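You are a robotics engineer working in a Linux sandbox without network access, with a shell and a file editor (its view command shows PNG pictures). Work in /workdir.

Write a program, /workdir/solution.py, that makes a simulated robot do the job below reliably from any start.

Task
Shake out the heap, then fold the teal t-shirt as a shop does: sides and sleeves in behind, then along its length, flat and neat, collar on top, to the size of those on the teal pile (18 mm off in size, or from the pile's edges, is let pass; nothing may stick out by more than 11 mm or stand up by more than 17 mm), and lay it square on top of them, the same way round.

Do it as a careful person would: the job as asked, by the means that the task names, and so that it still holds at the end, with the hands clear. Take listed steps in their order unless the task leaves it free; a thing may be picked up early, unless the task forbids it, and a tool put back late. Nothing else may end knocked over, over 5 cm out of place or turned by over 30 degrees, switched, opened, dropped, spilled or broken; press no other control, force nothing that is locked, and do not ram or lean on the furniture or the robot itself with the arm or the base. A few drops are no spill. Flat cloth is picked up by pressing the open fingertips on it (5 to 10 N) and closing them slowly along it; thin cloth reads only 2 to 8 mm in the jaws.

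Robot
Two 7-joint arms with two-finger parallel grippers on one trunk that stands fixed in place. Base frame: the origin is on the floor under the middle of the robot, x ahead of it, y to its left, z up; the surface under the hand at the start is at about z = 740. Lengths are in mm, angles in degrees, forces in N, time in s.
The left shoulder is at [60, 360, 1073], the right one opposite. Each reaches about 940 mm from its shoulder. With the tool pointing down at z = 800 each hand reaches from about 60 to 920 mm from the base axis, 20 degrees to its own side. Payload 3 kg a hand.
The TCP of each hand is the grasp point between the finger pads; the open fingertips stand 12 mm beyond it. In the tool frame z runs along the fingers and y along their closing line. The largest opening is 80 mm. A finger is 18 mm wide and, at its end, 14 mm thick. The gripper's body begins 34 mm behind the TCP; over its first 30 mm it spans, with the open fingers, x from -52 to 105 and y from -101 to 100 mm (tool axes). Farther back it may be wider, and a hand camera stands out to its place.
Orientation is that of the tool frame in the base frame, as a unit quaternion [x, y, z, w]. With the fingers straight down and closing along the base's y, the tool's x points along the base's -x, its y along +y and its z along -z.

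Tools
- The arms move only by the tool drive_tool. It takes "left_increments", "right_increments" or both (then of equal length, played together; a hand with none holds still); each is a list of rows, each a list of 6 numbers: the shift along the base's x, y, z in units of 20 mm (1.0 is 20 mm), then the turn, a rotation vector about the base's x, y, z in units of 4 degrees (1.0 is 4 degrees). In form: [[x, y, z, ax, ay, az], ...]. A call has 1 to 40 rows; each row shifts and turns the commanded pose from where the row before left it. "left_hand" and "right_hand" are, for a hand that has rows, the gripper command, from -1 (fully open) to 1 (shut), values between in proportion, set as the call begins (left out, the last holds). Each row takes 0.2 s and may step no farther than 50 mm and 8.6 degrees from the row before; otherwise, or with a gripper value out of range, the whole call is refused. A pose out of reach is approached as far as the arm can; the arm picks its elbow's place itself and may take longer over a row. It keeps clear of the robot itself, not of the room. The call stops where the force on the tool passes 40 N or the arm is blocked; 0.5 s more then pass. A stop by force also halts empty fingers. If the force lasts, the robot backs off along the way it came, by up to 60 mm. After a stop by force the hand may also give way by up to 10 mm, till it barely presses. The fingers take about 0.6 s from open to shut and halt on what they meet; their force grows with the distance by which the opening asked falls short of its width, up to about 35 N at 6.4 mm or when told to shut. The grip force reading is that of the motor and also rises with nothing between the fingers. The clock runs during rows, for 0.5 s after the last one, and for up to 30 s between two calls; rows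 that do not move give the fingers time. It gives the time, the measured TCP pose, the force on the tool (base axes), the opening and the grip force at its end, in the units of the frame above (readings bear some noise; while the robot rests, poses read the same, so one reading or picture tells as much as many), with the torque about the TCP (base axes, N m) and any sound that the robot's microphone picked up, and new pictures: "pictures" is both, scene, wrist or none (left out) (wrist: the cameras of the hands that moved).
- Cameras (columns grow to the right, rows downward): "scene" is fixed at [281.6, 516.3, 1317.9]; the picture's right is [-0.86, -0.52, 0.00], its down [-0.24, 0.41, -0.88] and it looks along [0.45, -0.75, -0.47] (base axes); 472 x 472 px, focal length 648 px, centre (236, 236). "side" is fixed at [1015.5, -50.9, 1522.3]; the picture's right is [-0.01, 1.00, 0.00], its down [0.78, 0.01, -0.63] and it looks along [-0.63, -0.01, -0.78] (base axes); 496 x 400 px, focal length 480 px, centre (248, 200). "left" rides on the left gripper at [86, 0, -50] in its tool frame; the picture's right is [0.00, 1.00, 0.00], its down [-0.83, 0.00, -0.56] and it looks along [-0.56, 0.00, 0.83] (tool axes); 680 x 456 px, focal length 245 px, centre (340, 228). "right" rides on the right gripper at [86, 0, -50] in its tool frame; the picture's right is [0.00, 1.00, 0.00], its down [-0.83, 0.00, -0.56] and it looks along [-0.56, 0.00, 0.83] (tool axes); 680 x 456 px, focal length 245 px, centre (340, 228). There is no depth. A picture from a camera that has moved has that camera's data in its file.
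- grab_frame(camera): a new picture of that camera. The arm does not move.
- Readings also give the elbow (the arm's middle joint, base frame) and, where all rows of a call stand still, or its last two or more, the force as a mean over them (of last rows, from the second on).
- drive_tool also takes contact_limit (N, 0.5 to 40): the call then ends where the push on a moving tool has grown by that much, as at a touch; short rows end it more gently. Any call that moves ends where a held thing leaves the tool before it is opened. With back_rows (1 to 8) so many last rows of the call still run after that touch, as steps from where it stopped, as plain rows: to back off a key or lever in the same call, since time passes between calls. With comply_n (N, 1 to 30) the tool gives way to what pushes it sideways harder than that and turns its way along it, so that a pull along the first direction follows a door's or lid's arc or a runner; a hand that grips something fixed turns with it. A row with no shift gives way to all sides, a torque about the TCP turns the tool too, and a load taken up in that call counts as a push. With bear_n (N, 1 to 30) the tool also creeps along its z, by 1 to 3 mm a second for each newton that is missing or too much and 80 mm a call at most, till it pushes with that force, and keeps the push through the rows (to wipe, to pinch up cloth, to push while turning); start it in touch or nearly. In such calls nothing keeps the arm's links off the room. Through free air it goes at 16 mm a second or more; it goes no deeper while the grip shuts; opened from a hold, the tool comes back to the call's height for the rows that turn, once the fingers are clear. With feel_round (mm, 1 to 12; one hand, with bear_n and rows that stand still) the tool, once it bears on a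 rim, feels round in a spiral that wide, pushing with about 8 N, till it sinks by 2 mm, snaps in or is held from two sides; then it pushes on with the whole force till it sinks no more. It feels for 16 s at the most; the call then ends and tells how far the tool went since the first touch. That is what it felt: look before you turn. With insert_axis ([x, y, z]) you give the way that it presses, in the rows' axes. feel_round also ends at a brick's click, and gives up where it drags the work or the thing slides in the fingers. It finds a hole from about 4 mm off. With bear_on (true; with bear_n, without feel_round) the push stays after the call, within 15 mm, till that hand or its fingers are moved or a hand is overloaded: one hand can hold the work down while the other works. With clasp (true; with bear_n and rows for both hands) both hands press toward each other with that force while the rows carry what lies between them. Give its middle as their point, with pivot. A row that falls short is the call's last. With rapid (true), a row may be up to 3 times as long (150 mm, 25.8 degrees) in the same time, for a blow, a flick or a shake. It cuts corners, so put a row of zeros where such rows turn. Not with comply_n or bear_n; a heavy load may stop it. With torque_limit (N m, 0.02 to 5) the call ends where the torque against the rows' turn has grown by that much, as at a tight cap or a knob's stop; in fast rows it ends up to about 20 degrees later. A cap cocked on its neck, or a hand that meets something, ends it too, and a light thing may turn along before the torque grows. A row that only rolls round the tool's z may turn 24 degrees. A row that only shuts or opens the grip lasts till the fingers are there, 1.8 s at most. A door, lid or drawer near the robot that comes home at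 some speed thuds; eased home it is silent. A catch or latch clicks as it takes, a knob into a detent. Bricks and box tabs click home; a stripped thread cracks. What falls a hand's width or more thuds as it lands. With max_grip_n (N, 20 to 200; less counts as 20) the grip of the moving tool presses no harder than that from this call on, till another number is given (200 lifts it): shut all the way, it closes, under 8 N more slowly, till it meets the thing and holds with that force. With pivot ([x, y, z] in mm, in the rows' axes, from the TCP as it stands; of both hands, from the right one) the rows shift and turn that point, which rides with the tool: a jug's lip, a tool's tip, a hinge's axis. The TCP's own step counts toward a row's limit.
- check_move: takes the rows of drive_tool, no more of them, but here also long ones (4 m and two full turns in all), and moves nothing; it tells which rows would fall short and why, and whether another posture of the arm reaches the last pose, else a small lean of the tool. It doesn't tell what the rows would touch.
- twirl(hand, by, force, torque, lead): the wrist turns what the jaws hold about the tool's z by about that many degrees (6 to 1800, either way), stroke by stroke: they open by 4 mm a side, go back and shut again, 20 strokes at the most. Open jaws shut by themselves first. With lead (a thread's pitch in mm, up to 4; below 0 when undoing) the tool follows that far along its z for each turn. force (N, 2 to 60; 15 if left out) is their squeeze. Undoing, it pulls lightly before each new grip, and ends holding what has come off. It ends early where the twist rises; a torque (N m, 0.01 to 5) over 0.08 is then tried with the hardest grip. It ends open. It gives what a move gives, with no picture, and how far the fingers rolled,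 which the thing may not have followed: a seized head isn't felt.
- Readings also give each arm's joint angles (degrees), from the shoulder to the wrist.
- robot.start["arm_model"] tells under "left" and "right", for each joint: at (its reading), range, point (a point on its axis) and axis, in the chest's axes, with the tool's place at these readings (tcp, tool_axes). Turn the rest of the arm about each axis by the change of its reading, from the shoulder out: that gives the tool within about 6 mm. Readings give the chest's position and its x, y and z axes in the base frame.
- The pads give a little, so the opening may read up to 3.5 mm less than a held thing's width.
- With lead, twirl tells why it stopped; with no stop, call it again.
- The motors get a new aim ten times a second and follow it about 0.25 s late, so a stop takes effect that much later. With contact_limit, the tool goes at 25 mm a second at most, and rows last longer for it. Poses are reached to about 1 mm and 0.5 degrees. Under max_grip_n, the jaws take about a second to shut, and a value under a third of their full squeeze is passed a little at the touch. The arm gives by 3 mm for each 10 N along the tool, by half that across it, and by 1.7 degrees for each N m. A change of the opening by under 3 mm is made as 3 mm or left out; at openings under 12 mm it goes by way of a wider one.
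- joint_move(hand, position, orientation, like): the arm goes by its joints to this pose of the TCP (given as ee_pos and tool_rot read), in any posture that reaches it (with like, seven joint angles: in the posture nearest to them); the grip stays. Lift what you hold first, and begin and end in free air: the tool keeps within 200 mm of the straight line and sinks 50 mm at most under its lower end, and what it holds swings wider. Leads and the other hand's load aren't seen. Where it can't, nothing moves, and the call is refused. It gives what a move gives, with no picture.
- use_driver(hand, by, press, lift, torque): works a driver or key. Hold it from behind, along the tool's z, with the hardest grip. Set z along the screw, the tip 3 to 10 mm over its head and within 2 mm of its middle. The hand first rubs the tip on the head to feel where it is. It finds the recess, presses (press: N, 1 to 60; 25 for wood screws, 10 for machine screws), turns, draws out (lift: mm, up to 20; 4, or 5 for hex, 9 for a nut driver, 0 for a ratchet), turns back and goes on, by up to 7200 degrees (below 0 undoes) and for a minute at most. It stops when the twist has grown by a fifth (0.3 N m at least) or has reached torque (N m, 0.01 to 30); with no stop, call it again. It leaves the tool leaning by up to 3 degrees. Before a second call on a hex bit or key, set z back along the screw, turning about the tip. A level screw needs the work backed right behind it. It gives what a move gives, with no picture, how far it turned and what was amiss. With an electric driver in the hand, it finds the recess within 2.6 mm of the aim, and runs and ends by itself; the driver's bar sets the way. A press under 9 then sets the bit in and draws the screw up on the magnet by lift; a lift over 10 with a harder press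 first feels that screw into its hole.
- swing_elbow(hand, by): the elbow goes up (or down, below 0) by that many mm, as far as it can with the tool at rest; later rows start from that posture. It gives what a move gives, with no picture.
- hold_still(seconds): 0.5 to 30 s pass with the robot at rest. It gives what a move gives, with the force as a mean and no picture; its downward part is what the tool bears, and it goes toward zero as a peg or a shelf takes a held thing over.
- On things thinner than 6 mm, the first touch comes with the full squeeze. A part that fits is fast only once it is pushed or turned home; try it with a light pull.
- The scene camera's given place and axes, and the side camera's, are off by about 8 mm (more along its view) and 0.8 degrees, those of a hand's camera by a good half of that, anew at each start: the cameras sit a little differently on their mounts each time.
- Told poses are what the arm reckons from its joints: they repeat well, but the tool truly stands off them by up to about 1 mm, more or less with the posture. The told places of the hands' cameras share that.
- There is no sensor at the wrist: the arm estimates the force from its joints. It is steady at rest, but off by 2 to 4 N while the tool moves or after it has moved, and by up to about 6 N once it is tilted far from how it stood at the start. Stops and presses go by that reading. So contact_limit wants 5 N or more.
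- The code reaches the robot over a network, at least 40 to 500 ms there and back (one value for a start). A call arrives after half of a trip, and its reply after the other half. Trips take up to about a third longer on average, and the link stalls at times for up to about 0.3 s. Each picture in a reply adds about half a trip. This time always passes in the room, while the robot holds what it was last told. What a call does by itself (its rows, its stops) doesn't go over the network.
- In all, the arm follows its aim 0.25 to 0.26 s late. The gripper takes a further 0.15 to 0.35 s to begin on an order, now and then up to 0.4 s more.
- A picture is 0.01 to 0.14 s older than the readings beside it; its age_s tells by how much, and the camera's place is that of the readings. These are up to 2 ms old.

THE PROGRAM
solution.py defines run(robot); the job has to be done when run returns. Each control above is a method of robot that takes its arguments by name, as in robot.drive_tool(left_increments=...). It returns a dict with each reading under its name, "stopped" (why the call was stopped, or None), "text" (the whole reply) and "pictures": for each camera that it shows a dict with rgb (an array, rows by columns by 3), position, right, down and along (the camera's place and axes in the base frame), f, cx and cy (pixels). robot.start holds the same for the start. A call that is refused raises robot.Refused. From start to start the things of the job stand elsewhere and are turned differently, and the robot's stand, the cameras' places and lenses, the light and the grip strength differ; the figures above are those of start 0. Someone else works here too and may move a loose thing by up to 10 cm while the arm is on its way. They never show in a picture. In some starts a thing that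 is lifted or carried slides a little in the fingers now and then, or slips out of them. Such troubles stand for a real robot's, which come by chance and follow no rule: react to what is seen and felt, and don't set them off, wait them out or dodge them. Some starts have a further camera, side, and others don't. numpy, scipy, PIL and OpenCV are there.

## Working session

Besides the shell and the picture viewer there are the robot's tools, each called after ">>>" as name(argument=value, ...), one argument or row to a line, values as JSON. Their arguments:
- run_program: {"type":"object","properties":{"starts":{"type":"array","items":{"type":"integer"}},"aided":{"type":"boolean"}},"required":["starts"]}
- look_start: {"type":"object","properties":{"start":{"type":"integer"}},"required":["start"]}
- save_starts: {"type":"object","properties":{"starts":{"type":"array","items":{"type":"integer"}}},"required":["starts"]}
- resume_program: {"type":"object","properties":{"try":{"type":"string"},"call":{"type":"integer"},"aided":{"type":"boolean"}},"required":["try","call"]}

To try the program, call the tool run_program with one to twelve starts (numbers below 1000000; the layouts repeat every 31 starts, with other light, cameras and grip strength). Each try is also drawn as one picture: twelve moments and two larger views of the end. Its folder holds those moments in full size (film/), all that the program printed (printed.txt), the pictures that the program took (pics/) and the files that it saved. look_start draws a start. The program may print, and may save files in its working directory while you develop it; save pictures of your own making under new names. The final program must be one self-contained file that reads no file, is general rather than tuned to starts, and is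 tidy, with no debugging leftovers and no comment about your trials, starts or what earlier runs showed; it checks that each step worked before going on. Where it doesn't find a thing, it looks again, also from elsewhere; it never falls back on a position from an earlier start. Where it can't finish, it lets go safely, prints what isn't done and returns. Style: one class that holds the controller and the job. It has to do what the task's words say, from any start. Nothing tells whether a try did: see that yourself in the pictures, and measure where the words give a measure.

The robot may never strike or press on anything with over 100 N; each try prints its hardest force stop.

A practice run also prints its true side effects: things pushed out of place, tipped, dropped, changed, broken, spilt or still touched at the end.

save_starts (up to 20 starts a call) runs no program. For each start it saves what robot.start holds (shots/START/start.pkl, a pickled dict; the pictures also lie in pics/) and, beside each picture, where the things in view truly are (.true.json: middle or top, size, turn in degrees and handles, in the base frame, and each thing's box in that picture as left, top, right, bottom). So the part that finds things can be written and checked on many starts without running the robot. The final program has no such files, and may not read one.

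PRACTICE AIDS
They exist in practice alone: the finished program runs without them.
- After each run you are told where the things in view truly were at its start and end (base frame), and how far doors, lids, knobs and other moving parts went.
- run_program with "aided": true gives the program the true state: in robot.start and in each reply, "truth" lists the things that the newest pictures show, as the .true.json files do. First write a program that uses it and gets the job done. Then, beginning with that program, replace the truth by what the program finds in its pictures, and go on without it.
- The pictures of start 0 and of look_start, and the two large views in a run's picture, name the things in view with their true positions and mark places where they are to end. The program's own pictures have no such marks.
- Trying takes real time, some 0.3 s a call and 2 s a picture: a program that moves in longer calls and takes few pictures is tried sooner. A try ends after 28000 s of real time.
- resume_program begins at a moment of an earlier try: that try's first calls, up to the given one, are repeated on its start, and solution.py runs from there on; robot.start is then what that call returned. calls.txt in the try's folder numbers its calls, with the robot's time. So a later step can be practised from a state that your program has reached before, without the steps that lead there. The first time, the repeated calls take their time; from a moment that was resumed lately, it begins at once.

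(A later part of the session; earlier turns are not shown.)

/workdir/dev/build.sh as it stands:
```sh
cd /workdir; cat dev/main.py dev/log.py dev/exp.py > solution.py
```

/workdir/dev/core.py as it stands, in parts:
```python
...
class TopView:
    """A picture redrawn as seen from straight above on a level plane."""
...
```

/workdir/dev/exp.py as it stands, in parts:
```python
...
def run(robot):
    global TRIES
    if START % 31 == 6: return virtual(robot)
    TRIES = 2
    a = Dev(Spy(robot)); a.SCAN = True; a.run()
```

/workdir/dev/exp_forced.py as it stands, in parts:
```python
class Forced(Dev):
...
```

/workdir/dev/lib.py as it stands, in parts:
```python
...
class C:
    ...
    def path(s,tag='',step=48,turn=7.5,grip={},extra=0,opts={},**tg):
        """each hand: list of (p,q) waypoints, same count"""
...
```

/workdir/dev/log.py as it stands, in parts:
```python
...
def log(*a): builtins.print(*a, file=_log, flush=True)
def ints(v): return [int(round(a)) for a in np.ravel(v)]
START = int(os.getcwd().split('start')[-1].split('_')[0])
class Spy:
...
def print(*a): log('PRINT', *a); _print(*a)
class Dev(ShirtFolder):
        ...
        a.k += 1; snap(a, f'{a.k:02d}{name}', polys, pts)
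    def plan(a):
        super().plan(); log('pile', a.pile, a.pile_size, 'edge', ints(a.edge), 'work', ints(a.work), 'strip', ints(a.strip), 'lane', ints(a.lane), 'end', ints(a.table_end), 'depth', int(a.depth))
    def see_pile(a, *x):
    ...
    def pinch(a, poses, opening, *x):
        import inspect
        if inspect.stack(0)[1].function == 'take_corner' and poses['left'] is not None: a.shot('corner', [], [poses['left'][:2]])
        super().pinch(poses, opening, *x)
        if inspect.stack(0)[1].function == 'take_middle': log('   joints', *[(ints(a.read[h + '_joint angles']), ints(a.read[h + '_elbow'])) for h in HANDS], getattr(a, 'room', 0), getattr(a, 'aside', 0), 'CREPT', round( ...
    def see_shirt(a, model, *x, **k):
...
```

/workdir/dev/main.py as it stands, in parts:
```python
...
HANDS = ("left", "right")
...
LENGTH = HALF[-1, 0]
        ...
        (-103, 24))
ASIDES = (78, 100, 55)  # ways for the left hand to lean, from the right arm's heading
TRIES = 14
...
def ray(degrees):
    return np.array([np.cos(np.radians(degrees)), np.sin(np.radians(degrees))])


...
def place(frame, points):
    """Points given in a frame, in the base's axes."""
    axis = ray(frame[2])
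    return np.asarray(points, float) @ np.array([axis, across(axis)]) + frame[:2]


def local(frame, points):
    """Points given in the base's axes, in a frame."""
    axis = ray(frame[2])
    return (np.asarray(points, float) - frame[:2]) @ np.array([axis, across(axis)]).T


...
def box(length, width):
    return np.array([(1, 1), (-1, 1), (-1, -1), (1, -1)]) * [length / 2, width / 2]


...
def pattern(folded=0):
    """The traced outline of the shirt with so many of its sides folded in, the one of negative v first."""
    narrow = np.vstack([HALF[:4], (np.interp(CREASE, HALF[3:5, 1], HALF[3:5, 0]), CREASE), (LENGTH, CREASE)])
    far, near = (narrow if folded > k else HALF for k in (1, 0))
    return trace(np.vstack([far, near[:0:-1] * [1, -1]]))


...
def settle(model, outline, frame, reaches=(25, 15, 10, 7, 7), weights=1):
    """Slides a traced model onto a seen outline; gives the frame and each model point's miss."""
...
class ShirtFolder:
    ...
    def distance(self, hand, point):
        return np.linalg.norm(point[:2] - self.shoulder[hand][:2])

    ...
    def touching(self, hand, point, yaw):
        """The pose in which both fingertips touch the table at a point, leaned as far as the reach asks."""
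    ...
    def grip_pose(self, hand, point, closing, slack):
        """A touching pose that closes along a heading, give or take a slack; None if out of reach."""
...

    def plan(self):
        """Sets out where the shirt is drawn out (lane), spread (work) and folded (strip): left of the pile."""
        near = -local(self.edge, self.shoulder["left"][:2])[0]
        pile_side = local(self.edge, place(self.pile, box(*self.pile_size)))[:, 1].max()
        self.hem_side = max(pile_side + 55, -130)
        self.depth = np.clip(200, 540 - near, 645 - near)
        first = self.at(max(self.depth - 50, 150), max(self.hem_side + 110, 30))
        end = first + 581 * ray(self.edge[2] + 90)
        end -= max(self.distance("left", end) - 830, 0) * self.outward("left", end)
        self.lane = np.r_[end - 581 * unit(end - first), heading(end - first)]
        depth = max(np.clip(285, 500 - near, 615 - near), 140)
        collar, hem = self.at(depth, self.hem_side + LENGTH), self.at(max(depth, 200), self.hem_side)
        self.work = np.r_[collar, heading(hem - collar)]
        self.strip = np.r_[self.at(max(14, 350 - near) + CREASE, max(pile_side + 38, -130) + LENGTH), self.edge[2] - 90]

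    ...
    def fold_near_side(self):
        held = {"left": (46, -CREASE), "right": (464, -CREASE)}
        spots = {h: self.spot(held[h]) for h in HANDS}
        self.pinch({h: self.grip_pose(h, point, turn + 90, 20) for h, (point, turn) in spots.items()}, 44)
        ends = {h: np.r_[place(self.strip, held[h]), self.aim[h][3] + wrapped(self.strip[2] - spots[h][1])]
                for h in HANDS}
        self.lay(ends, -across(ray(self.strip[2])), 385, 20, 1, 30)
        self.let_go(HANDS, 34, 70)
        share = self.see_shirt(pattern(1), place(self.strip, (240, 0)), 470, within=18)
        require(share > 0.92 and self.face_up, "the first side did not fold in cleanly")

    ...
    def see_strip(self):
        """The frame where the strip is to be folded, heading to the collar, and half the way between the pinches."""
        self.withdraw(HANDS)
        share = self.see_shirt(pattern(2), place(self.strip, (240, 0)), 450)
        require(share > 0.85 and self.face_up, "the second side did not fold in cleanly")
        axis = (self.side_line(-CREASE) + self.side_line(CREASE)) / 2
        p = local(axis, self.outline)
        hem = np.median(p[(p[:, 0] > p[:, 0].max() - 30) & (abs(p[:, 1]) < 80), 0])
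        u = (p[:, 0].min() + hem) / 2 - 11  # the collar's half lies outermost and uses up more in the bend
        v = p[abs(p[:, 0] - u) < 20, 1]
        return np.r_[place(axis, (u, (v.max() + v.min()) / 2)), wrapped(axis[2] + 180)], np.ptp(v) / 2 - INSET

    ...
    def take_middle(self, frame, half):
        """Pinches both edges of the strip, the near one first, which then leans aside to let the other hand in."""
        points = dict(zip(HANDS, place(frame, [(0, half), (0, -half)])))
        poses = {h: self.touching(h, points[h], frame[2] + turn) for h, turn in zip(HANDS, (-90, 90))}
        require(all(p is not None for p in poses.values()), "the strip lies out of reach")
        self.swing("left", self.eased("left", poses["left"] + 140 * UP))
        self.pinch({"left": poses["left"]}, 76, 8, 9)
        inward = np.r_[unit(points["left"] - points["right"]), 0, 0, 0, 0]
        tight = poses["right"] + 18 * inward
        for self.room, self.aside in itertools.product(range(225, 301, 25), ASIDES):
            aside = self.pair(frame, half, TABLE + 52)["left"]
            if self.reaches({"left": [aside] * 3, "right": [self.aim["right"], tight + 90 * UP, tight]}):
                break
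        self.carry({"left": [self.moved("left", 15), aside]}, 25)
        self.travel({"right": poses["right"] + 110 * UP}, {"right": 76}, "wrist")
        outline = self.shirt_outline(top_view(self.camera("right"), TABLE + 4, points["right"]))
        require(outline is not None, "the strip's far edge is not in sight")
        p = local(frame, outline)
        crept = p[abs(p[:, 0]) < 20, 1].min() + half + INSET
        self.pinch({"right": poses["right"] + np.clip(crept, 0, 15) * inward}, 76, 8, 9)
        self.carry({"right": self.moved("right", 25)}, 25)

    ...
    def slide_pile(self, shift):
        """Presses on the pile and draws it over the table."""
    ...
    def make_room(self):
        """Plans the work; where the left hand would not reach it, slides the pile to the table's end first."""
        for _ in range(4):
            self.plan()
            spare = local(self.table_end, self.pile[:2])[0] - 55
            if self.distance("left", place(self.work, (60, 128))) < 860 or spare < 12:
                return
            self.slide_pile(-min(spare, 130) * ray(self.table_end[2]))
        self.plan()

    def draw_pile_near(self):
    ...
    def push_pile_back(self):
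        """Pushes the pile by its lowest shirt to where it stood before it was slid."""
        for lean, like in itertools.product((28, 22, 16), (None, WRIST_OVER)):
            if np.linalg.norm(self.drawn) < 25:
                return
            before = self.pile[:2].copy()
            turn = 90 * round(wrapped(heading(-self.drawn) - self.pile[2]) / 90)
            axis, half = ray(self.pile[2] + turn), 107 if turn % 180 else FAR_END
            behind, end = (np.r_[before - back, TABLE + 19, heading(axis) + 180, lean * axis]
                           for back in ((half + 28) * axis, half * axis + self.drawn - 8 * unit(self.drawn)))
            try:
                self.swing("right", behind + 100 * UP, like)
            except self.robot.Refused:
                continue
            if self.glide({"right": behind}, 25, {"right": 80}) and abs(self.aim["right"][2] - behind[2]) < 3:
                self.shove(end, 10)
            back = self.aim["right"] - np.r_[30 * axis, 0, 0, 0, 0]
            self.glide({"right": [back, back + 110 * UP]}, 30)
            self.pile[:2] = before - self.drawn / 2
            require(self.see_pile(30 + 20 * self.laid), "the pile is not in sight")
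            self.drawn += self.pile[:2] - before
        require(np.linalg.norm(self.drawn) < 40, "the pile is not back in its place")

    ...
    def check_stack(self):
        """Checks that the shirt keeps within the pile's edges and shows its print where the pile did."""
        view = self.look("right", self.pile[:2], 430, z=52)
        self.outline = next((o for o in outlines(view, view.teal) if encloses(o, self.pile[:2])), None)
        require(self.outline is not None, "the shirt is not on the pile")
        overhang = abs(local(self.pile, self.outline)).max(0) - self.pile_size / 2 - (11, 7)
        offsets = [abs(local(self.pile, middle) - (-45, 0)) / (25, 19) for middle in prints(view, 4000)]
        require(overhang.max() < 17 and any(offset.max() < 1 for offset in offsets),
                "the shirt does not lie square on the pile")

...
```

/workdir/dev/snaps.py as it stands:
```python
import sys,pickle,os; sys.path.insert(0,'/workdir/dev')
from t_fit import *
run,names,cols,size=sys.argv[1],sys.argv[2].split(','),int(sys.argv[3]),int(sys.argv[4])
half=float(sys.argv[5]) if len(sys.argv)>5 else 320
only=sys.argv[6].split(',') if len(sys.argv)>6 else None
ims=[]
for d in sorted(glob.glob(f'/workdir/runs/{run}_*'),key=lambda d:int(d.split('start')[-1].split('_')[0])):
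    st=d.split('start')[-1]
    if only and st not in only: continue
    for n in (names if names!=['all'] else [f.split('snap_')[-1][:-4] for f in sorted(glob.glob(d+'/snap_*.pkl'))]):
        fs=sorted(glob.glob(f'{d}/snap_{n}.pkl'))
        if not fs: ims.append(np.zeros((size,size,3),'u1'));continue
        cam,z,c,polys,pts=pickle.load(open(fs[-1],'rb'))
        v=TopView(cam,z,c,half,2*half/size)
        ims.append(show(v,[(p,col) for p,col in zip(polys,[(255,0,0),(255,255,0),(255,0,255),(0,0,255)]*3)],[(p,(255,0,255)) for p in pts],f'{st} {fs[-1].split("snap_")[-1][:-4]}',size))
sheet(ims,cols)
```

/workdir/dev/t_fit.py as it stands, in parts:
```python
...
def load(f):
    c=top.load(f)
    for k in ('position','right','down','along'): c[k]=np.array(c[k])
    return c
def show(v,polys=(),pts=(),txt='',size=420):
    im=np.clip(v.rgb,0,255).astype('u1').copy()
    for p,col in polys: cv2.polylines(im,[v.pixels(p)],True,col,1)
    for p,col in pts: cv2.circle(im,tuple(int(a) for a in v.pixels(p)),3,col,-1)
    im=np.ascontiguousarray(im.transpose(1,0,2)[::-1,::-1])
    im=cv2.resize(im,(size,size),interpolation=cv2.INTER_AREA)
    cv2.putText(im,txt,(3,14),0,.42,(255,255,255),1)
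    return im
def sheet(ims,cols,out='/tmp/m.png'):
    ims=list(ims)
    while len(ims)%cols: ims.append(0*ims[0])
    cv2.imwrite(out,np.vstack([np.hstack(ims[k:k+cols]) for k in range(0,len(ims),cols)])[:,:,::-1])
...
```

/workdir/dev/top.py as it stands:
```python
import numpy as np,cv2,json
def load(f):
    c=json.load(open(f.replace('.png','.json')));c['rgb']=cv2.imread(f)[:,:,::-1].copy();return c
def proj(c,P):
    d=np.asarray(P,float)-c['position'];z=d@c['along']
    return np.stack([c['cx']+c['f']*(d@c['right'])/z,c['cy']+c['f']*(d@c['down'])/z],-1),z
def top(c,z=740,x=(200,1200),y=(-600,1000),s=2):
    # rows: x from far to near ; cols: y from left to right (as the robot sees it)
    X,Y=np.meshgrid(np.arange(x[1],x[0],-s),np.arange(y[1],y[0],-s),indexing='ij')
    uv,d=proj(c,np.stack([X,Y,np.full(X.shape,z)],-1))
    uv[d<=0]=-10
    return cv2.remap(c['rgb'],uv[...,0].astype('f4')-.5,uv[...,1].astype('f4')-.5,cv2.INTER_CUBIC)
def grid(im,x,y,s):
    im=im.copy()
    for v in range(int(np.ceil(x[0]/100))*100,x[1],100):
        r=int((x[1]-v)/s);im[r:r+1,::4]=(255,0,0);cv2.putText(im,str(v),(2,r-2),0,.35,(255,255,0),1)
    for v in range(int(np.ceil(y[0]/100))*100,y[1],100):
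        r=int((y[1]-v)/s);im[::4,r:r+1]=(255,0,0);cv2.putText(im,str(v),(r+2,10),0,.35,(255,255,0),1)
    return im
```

View /tmp/m.png

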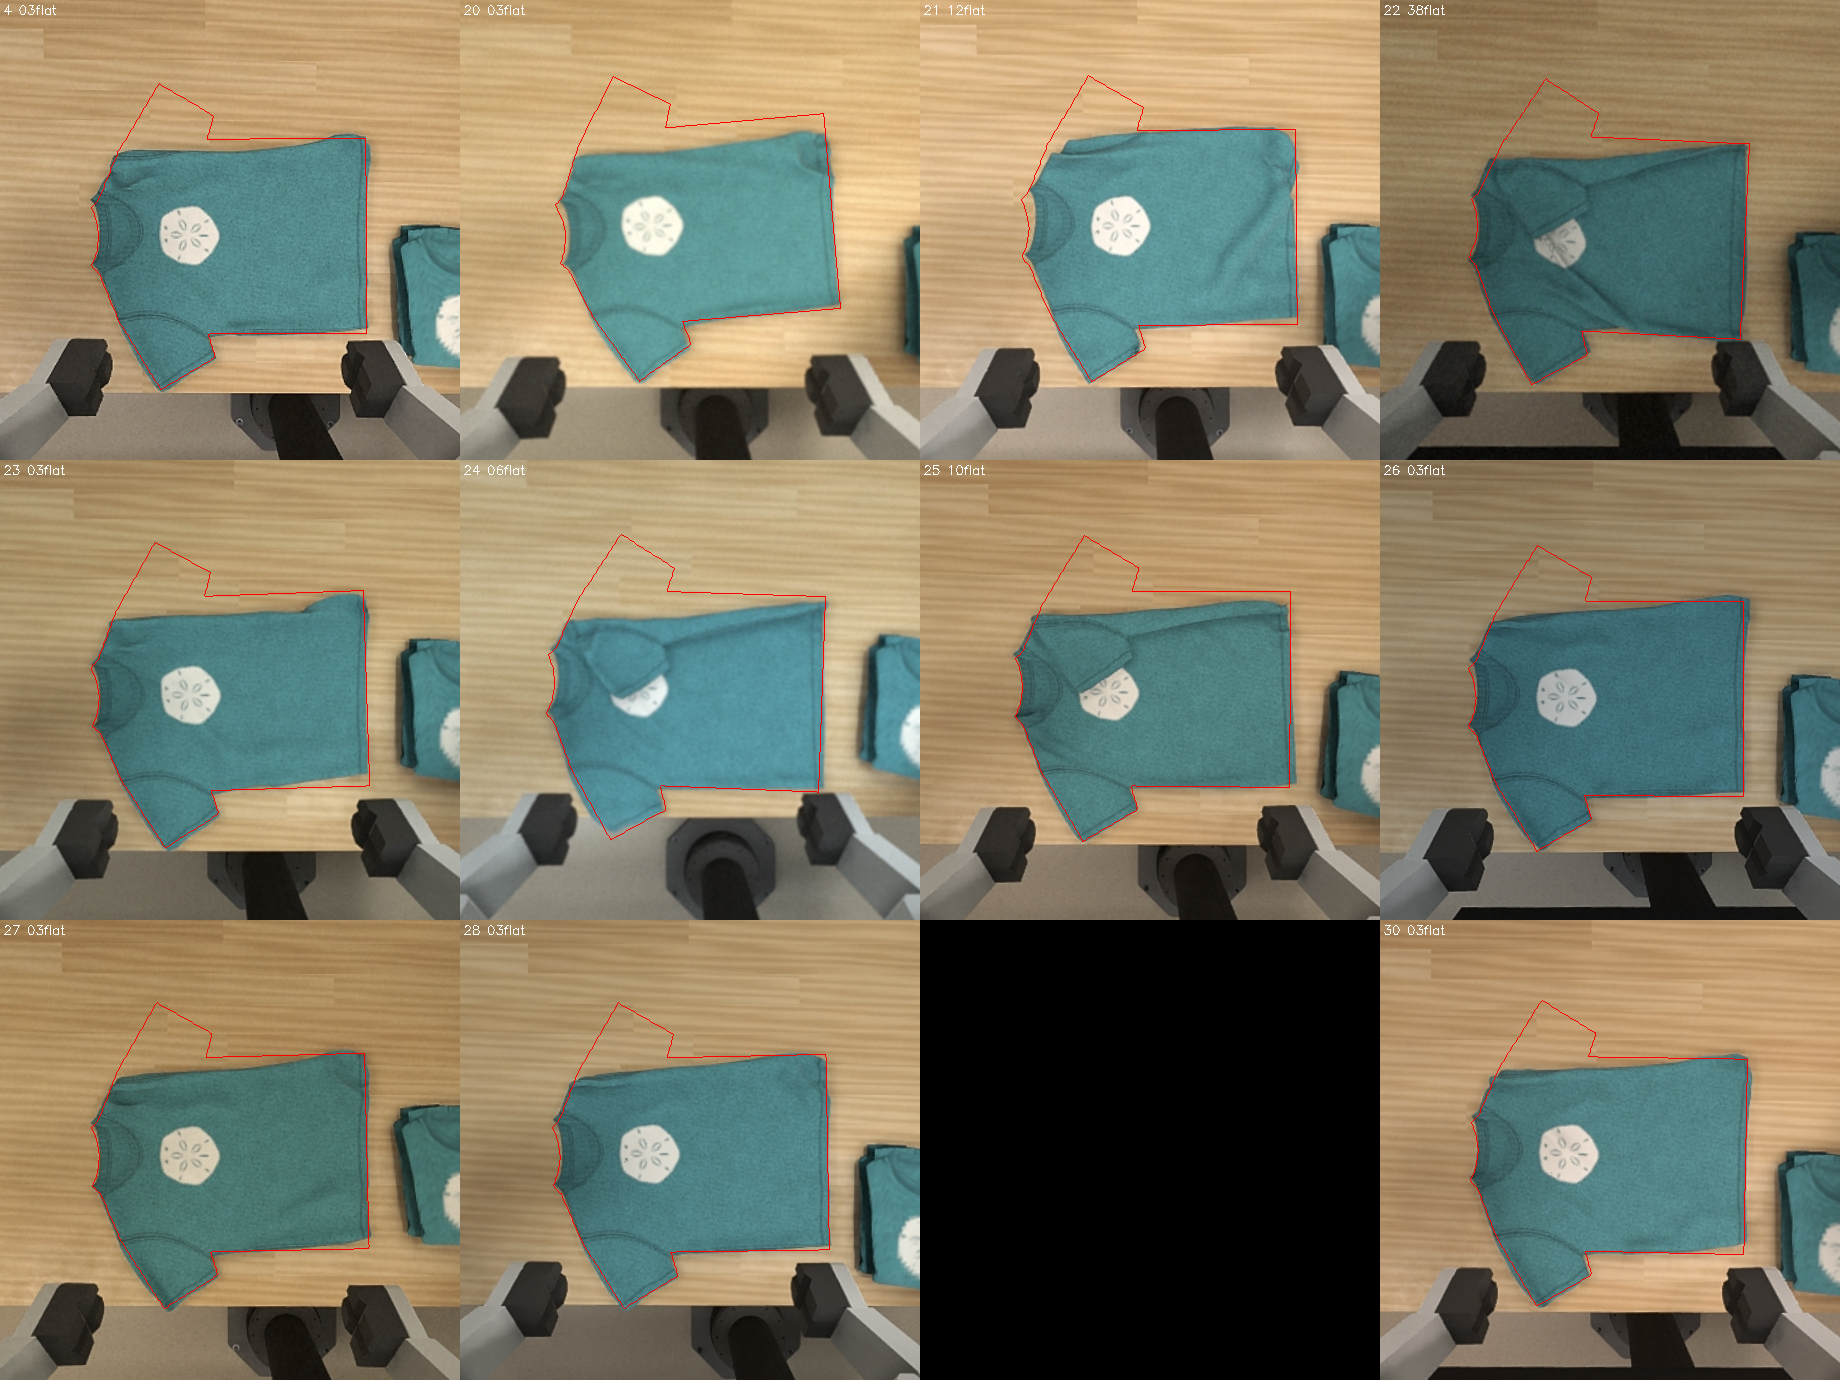

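```bash
cd /workdir; python3 dev/snaps.py 047 '*one,*two' 6 315 330 7,29,38,60,69,91,100,122,53
```

```text
(no output)
```

View /tmp/m.png

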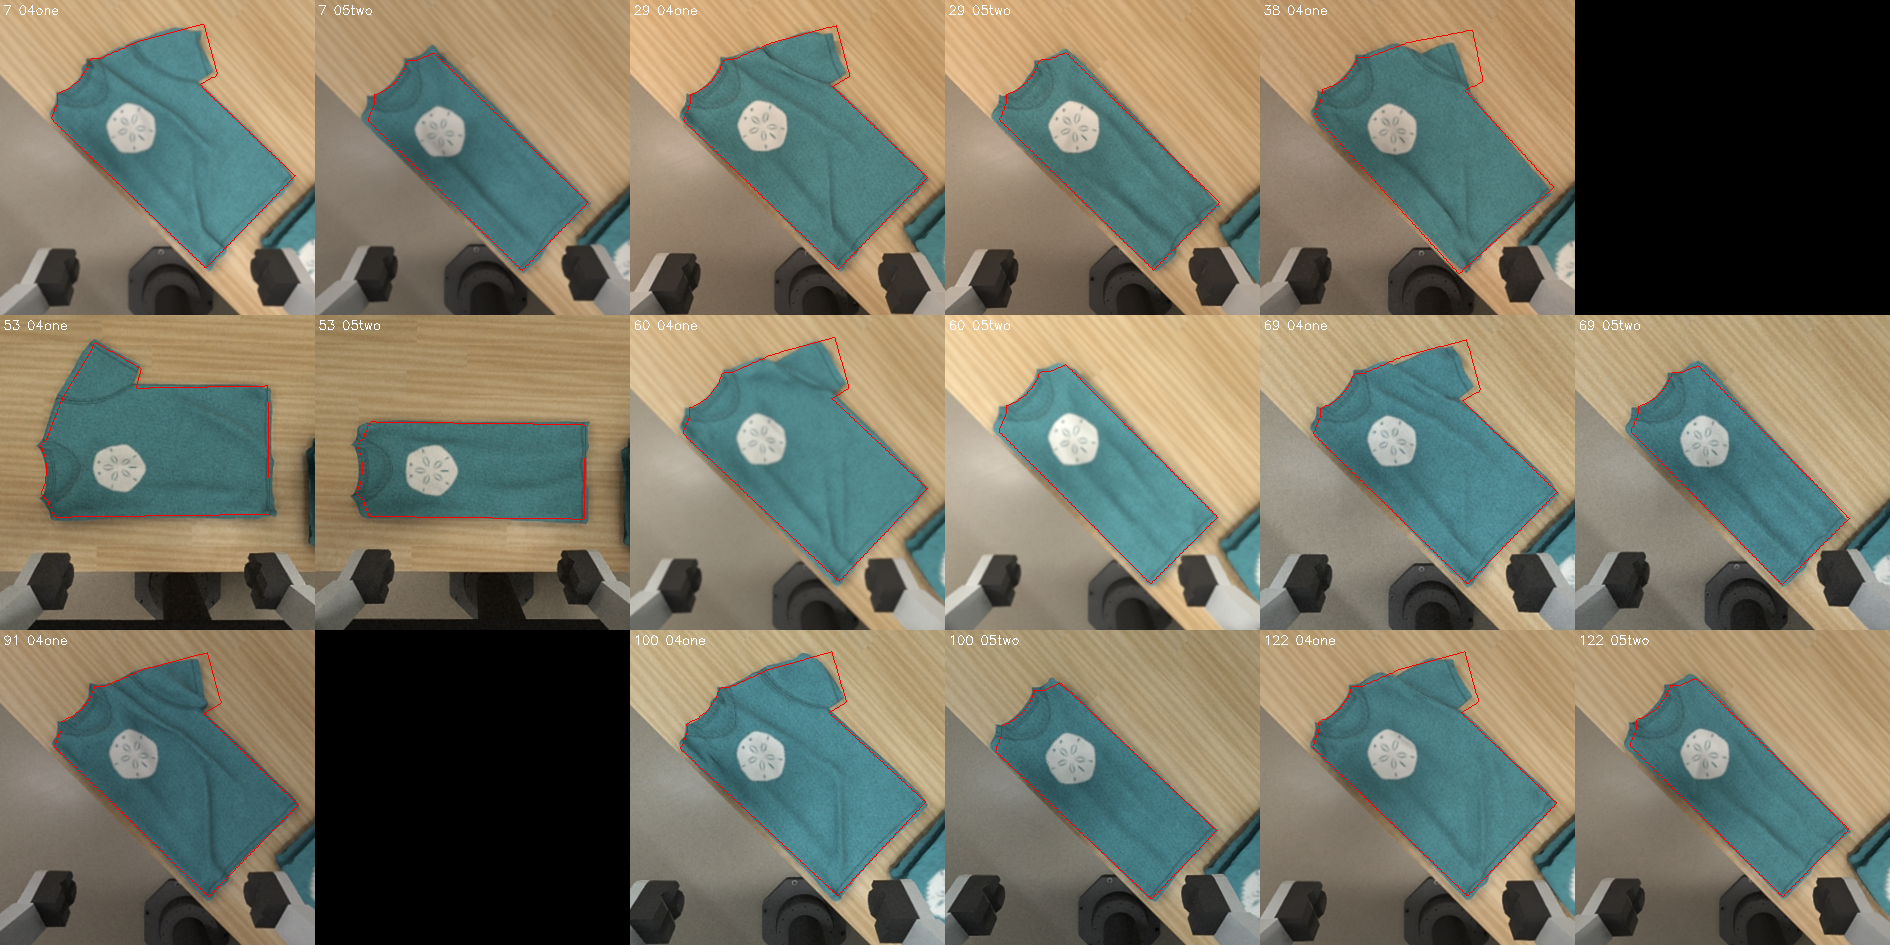

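```bash
cd /workdir; cat > dev/t_one.py <<'E'
import sys,pickle,os,glob; sys.path.insert(0,'/workdir/dev')
import main as M, numpy as np
from t_fit import show, sheet, TopView
ims=[]
for f in sorted(glob.glob('/workdir/runs/0[34]*/state_*one.pkl')):
    try: st=pickle.load(open(f,'rb'))
    except Exception as e: continue
    if 'outline' not in st or st.get('frame') is None: continue
    fr,miss=M.settle(M.pattern(1),st['outline'],st['frame'])
    a,b=np.mean(miss<18),np.mean(miss<25)
    if a<0.96:
        sn=f.replace('state_','snap_')
        if not os.path.exists(sn): continue
        cam,z,c,polys,pts=pickle.load(open(sn,'rb'))
        ims.append(show(TopView(cam,z,c,340,680/310),[(M.place(fr,M.pattern(1)[0]),(255,0,0))],[],f'{f.split("runs/")[1].split("/")[0]} {a:.2f} {b:.2f}',310))
print(len(ims)); sheet(ims,6)
E
python3 dev/t_one.py
```

```text
7
```

View /tmp/m.png

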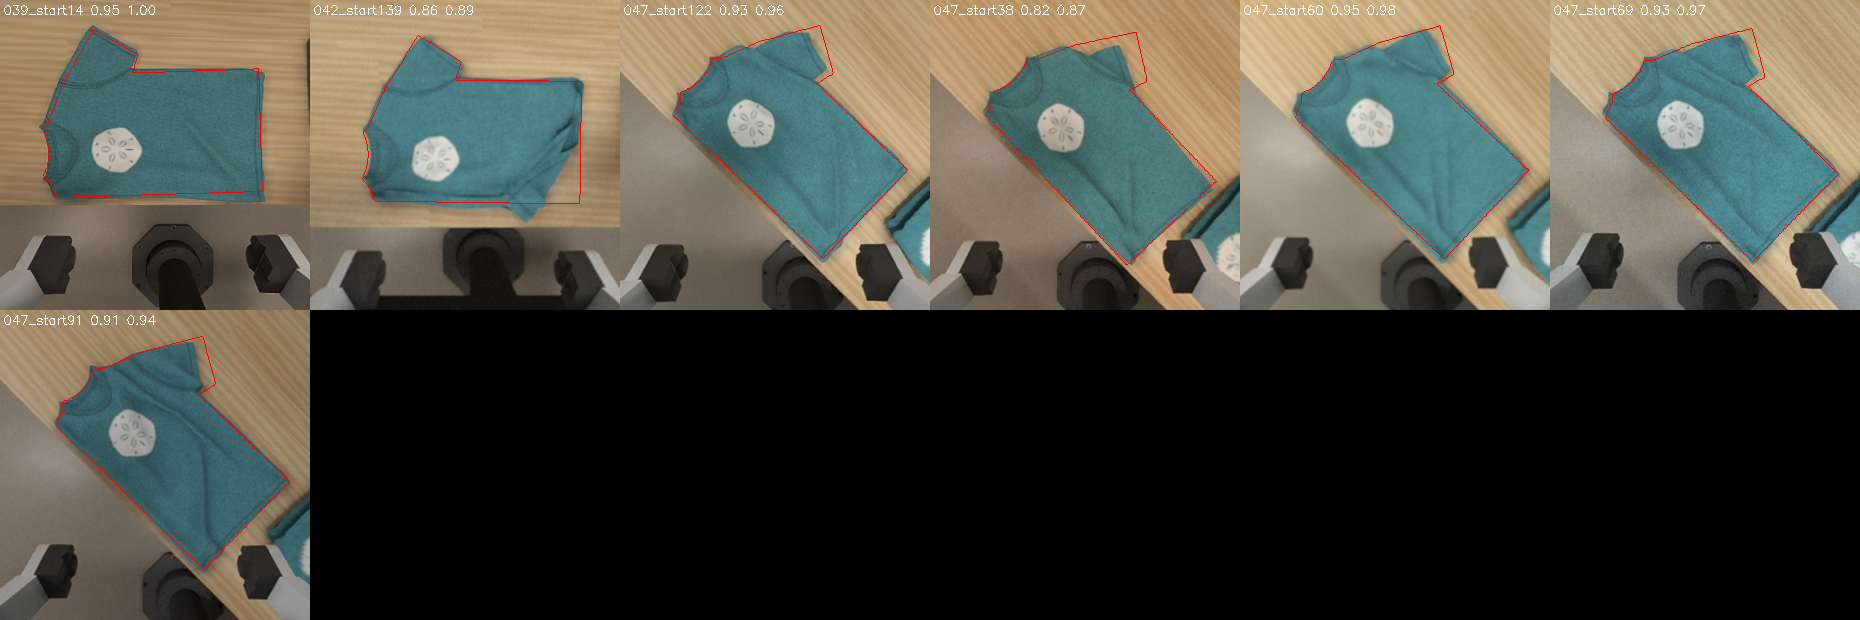

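```bash
cd /workdir; cp dev/main.py dev/main_047.py; python3 - <<'E'
p='dev/main.py'; s=open(p).read()
def rep(a,b):
    global s
    assert s.count(a)==1,(s.count(a),a); s=s.replace(a,b)
rep('''    def plan(self):
        """Sets out where the shirt is drawn out (lane), spread (work) and folded (strip): left of the pile."""
''','''    def plan(self, gap):
        """Sets out where the shirt is drawn out (lane), spread (work) and folded (strip): a gap left of the pile."""
''')
rep('''        pile_side = local(self.edge, place(self.pile, box(*self.pile_size)))[:, 1].max()
        self.hem_side = max(pile_side + 55, -130)
''','''        free = local(self.edge, place(self.pile, box(*self.pile_size)))[:, 1].max() + gap
        self.hem_side = max(free + 17, -130)
''')
rep('''max(pile_side + 38, -130) + LENGTH)''','''max(free, -130) + LENGTH)''')
rep('''        """Plans the work; where the left hand would not reach it, slides the pile to the table's end first."""
        for _ in range(4):
            self.plan()
            spare = local(self.table_end, self.pile[:2])[0] - 55
            if self.distance("left", place(self.work, (60, 128))) < 860 or spare < 12:
                return
            self.slide_pile(-min(spare, 130) * ray(self.table_end[2]))
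        self.plan()
''','''        """Plans the work; where the left hand would not reach it, nudges the pile aside and keeps close to it."""
        self.plan(38)
        if self.distance("left", place(self.work, (60, 128))) > 860:
            spare = min(local(self.table_end, self.pile[:2])[0] - 110, IN_PLACE - 3 - np.linalg.norm(self.drawn))
            if spare > 12:
                self.slide_pile(-spare * ray(self.table_end[2]))
            self.plan(12)
''')
rep('''ASIDES = (78''','''IN_PLACE = 44  # how far from where it stood the pile may be left
ASIDES = (78''')
rep('''            if np.linalg.norm(self.drawn) < 25:''','''            if np.linalg.norm(self.drawn) < IN_PLACE:''')
rep('''np.linalg.norm(self.drawn) < 40, "the pile''','''np.linalg.norm(self.drawn) < IN_PLACE, "the pile''')
rep('''470, within=18)''','''470, within=25)''')
rep('''overhang.max() < 17''','''overhang.max() < 11''')
rep('''hem = np.median(p[(p[:, 0] > p[:, 0].max() - 30) & (abs(p[:, 1]) < 80), 0])''','''hem = np.percentile(p[(p[:, 0] > p[:, 0].max() - 30) & (abs(p[:, 1]) < 80), 0], 60)''')
rep('''        poses = {h: self.touching(h, points[h], frame[2] + turn) for h, turn in zip(HANDS, (-90, 90))}
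''','''        poses = {"left": self.touching("left", points["left"], frame[2] - 90),
                 "right": self.grip_pose("right", points["right"], frame[2], 40)}
''')
open(p,'w').write(s)
p='dev/log.py'; s=open(p).read()
rep('''    def plan(a):
        super().plan();''','''    def plan(a, gap):
        super().plan(gap);''')
rep('''getattr(a, 'aside', 0), 'CREPT', round(getattr(a, 'crept', 0), 1))''','''getattr(a, 'aside', 0), 'POSE', *[ints(p) for p in poses.values()])''')
open(p,'w').write(s)
E
cat dev/exp_forced.py; cat dev/dry.py | head -60
```

```text
class Forced(Dev):
    mode = 0
    def once(a, mode):
        if a.mode == mode: a.mode = 0; log('FORCED', mode); return True
    def fold_far_side(a):
        require(not a.once(2), 'forced')
        super().fold_far_side()
    def follow(a, steps, *x, **k):
        if a.once(3):
            super().follow(steps[:3], *x, **k)
            a.drive({'left': [[0] * 6] * 3}, {'left': 40}); a.drive({'left': [[0] * 6] * 3}, {'left': 0})
            steps = steps[3:]
        super().follow(steps, *x, **k)
    def check_stack(a):
        super().check_stack()
        require(not a.once(4), 'forced')
    def shake_out(a):
        super().shake_out()
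        if a.once(5): a.spread(-1); a.spread(-1); require(a.face_up, 'flip')
def run(robot):
    a = Forced(Spy(robot)); a.SCAN = True; a.TRIES = 6; a.mode = START // 31
    a.run()
"""Dry run with a fake robot and scripted cloth, to catch plain errors."""
import sys,os,pickle,inspect,numpy as np,cv2
from scipy.spatial.transform import Rotation as R
sys.path.insert(0,'/workdir')
n=int(sys.argv[1]) if len(sys.argv)>1 else 0
os.makedirs(f'/tmp/dry_start{n}',exist_ok=True); os.chdir(f'/tmp/dry_start{n}'); open('log.txt','w')
import solution as S, dev.core as C0
class Fake:
    class Refused(Exception): pass
    def __init__(s):
        s.start=pickle.load(open('/workdir/shots/0/start.pkl','rb')); s.r=dict(s.start); s.t=0
        s.w={h:80 for h in S.HANDS}
        rng=np.random.default_rng(0)
        s.base=np.clip(np.array([205,160,105])*(1+0.5*cv2.GaussianBlur(rng.normal(size=(1600,1600)),(0,0),3)[...,None]),0,255).astype('u1')
        s.base[:,:450]=(120,120,125)
        s.set('heap')
    def set(s,k):
        right=False; frame=(660,-90,88) if right else (660,390,-88)
        im=s.base.copy(); px=lambda p:np.round(np.asarray(p)+[0,800]).astype('i4')
        f=np.array(frame,float); pile=np.array([664,-259,5.])
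        def draw(f,poly,pr):
            cv2.fillPoly(im,[px(S.place(f,poly))],(60,130,135))
            if pr is not None: cv2.circle(im,tuple(int(a) for a in px(S.place(f,pr))),50,(225,220,215),-1)
        draw(pile,S.box(220,198),(-38,0))
        if k=='heap': draw(np.array([666,30,0.]),[(-90,-60),(60,-90),(100,40),(0,80),(-60,140)],None)
        if k=='line': draw(np.array([600,40,90.]),[(0,0),(100,-50),(450,0),(100,60)],None)
        if k=='diag': draw(np.array([700,-60,120.] if right else [779,262,216.]),np.vstack([S.HALF,[(119,-266),(47,-147),(0,-51)]]),(164,0))
        if k=='flat': draw(f,C0.pattern(),(164,0))
        if k=='one': draw(f-[95,5,2],(C0.pattern(None,99) if right else C0.pattern(99)),(164,0))
        if k=='two': draw(f-[95,5,2],C0.pattern(99,99),(164,0))
        if k=='packet': draw(np.array([600,270,86.] if right else [580,200,91.]),S.box(230,205),(-40,0))
        if k=='done': draw(pile,S.box(230,205),(-40,0))
        s.im=im
    def pic(s,h):
        Rm=R.from_quat(s.r[h+'_tool_rot']); c=dict(position=np.array(s.r[h+'_ee_pos'])+Rm.apply([86,0,-50]),right=Rm.apply([0,1,0]),down=Rm.apply(S.unit([-.83,0,-.56])),along=Rm.apply(S.unit([-.56,0,.83])),f=245,cx=340,cy=228,age_s=0.05)
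        u,v=np.meshgrid(np.arange(680),np.arange(456)); d=S.sight_lines(c,np.c_[u.ravel(),v.ravel()])
        p=c['position']+d*((750-c['position'][2])/np.minimum(d[:,2],-1e-3))[:,None]
        c['rgb']=cv2.remap(s.im,p[:,0].reshape(456,680).astype('f4'),(p[:,1]+800).reshape(456,680).astype('f4'),1); return c
    def drive_tool(s,**k):
        r=s.r=dict(s.r); names=[f.function for f in inspect.stack()]; pics={}; rows=0
        lens={len(k[h+'_increments']) for h in S.HANDS if h+'_increments' in k}; assert len(lens)==1 and 1<=max(lens)<=40,lens
        for h in S.HANDS:
            if h+'_increments' not in k: assert h+'_hand' not in k,'grip without rows'; continue
            for row in k[h+'_increments']:
                m=3 if k.get('rapid') else 1
                assert np.linalg.norm(row[:3])*20<=50*m and np.linalg.norm(row[3:])*4<=8.6*m,row
                r[h+'_ee_pos']=list(np.array(r[h+'_ee_pos'])+20*np.array(row[:3])); r[h+'_tool_rot']=list((R.from_rotvec(4*np.array(row[3:]),degrees=True)*R.from_quat(r[h+'_tool_rot'])).as_quat())
                if r[h+'_ee_pos'][2]<749: print('LOW',names[2:6],r[h+'_ee_pos'])
            if h+'_hand' in k: r[h+'_width']=max(40*(1-k[h+'_hand']),3.0)
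        s.t+=0.2*max(lens)+0.8
        for fn,st in (('lay_diagonal','diag'),('spread','flat'),('fold_near_side','one'),('fold_far_side','two'),('fold_onto_pile','done')):
            if 'let_go' in names and fn in names: s.set(st)
        if 'shake' in names and 'take_tail' in names and ('right_increments' not in k or 'left_increments' not in k): s.set('line')
        if k.get('pictures','none')!='none': pics={h:s.pic(h) for h in S.HANDS if h+'_increments' in k}
        r.update(pictures=pics,stopped=None,text='',time_s=round(s.t,1)); return r
    def grab_frame(s,camera): return dict(s.r,pictures={camera:s.pic(camera)})
    def joint_move(s,hand,position,orientation,like):
        s.r=dict(s.r); s.r[hand+'_ee_pos']=position; s.r[hand+'_tool_rot']=orientation; s.r['text']=''; return s.r
    def check_move(s,**k): return dict(text='fine')
    def hold_still(s,seconds): return dict(s.r,pictures={})
```

```bash
cd /workdir; python3 - <<'E'
s=open('dev/exp_forced.py').read()
s=s[:s.index('def run(robot)')]+'''def run(robot):
    global TRIES
    TRIES = 4
    a = Forced(Spy(robot)); a.SCAN = True; a.mode = 0 if START % 31 in (7, 29) else START // 31
    a.run()
'''
open('dev/exp.py','w').write(s); open('dev/exp_048.py','w').write(s)
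E
sh dev/build.sh; python3 dev/dry.py 0 | tail; tail -5 /tmp/dry_start0/log.txt; awk 'length>120' dev/main.py
```

```text
#85 look/look r3 t=151.6 (1.4/0) l:[500, 400, 1020] F[0, 0, 0] w80.0 r:[588, -259, 1082] F[0, 0, 0] w80.0
     ! 
   widths -92/91 -92/92 -91/91 -91/92 -91/92 -91/92 -91/92 -91/91 - length 207 max 184
STACK [-105, -92] [102, 93] print [[-38, 1]]
STATE 06stack 85
```

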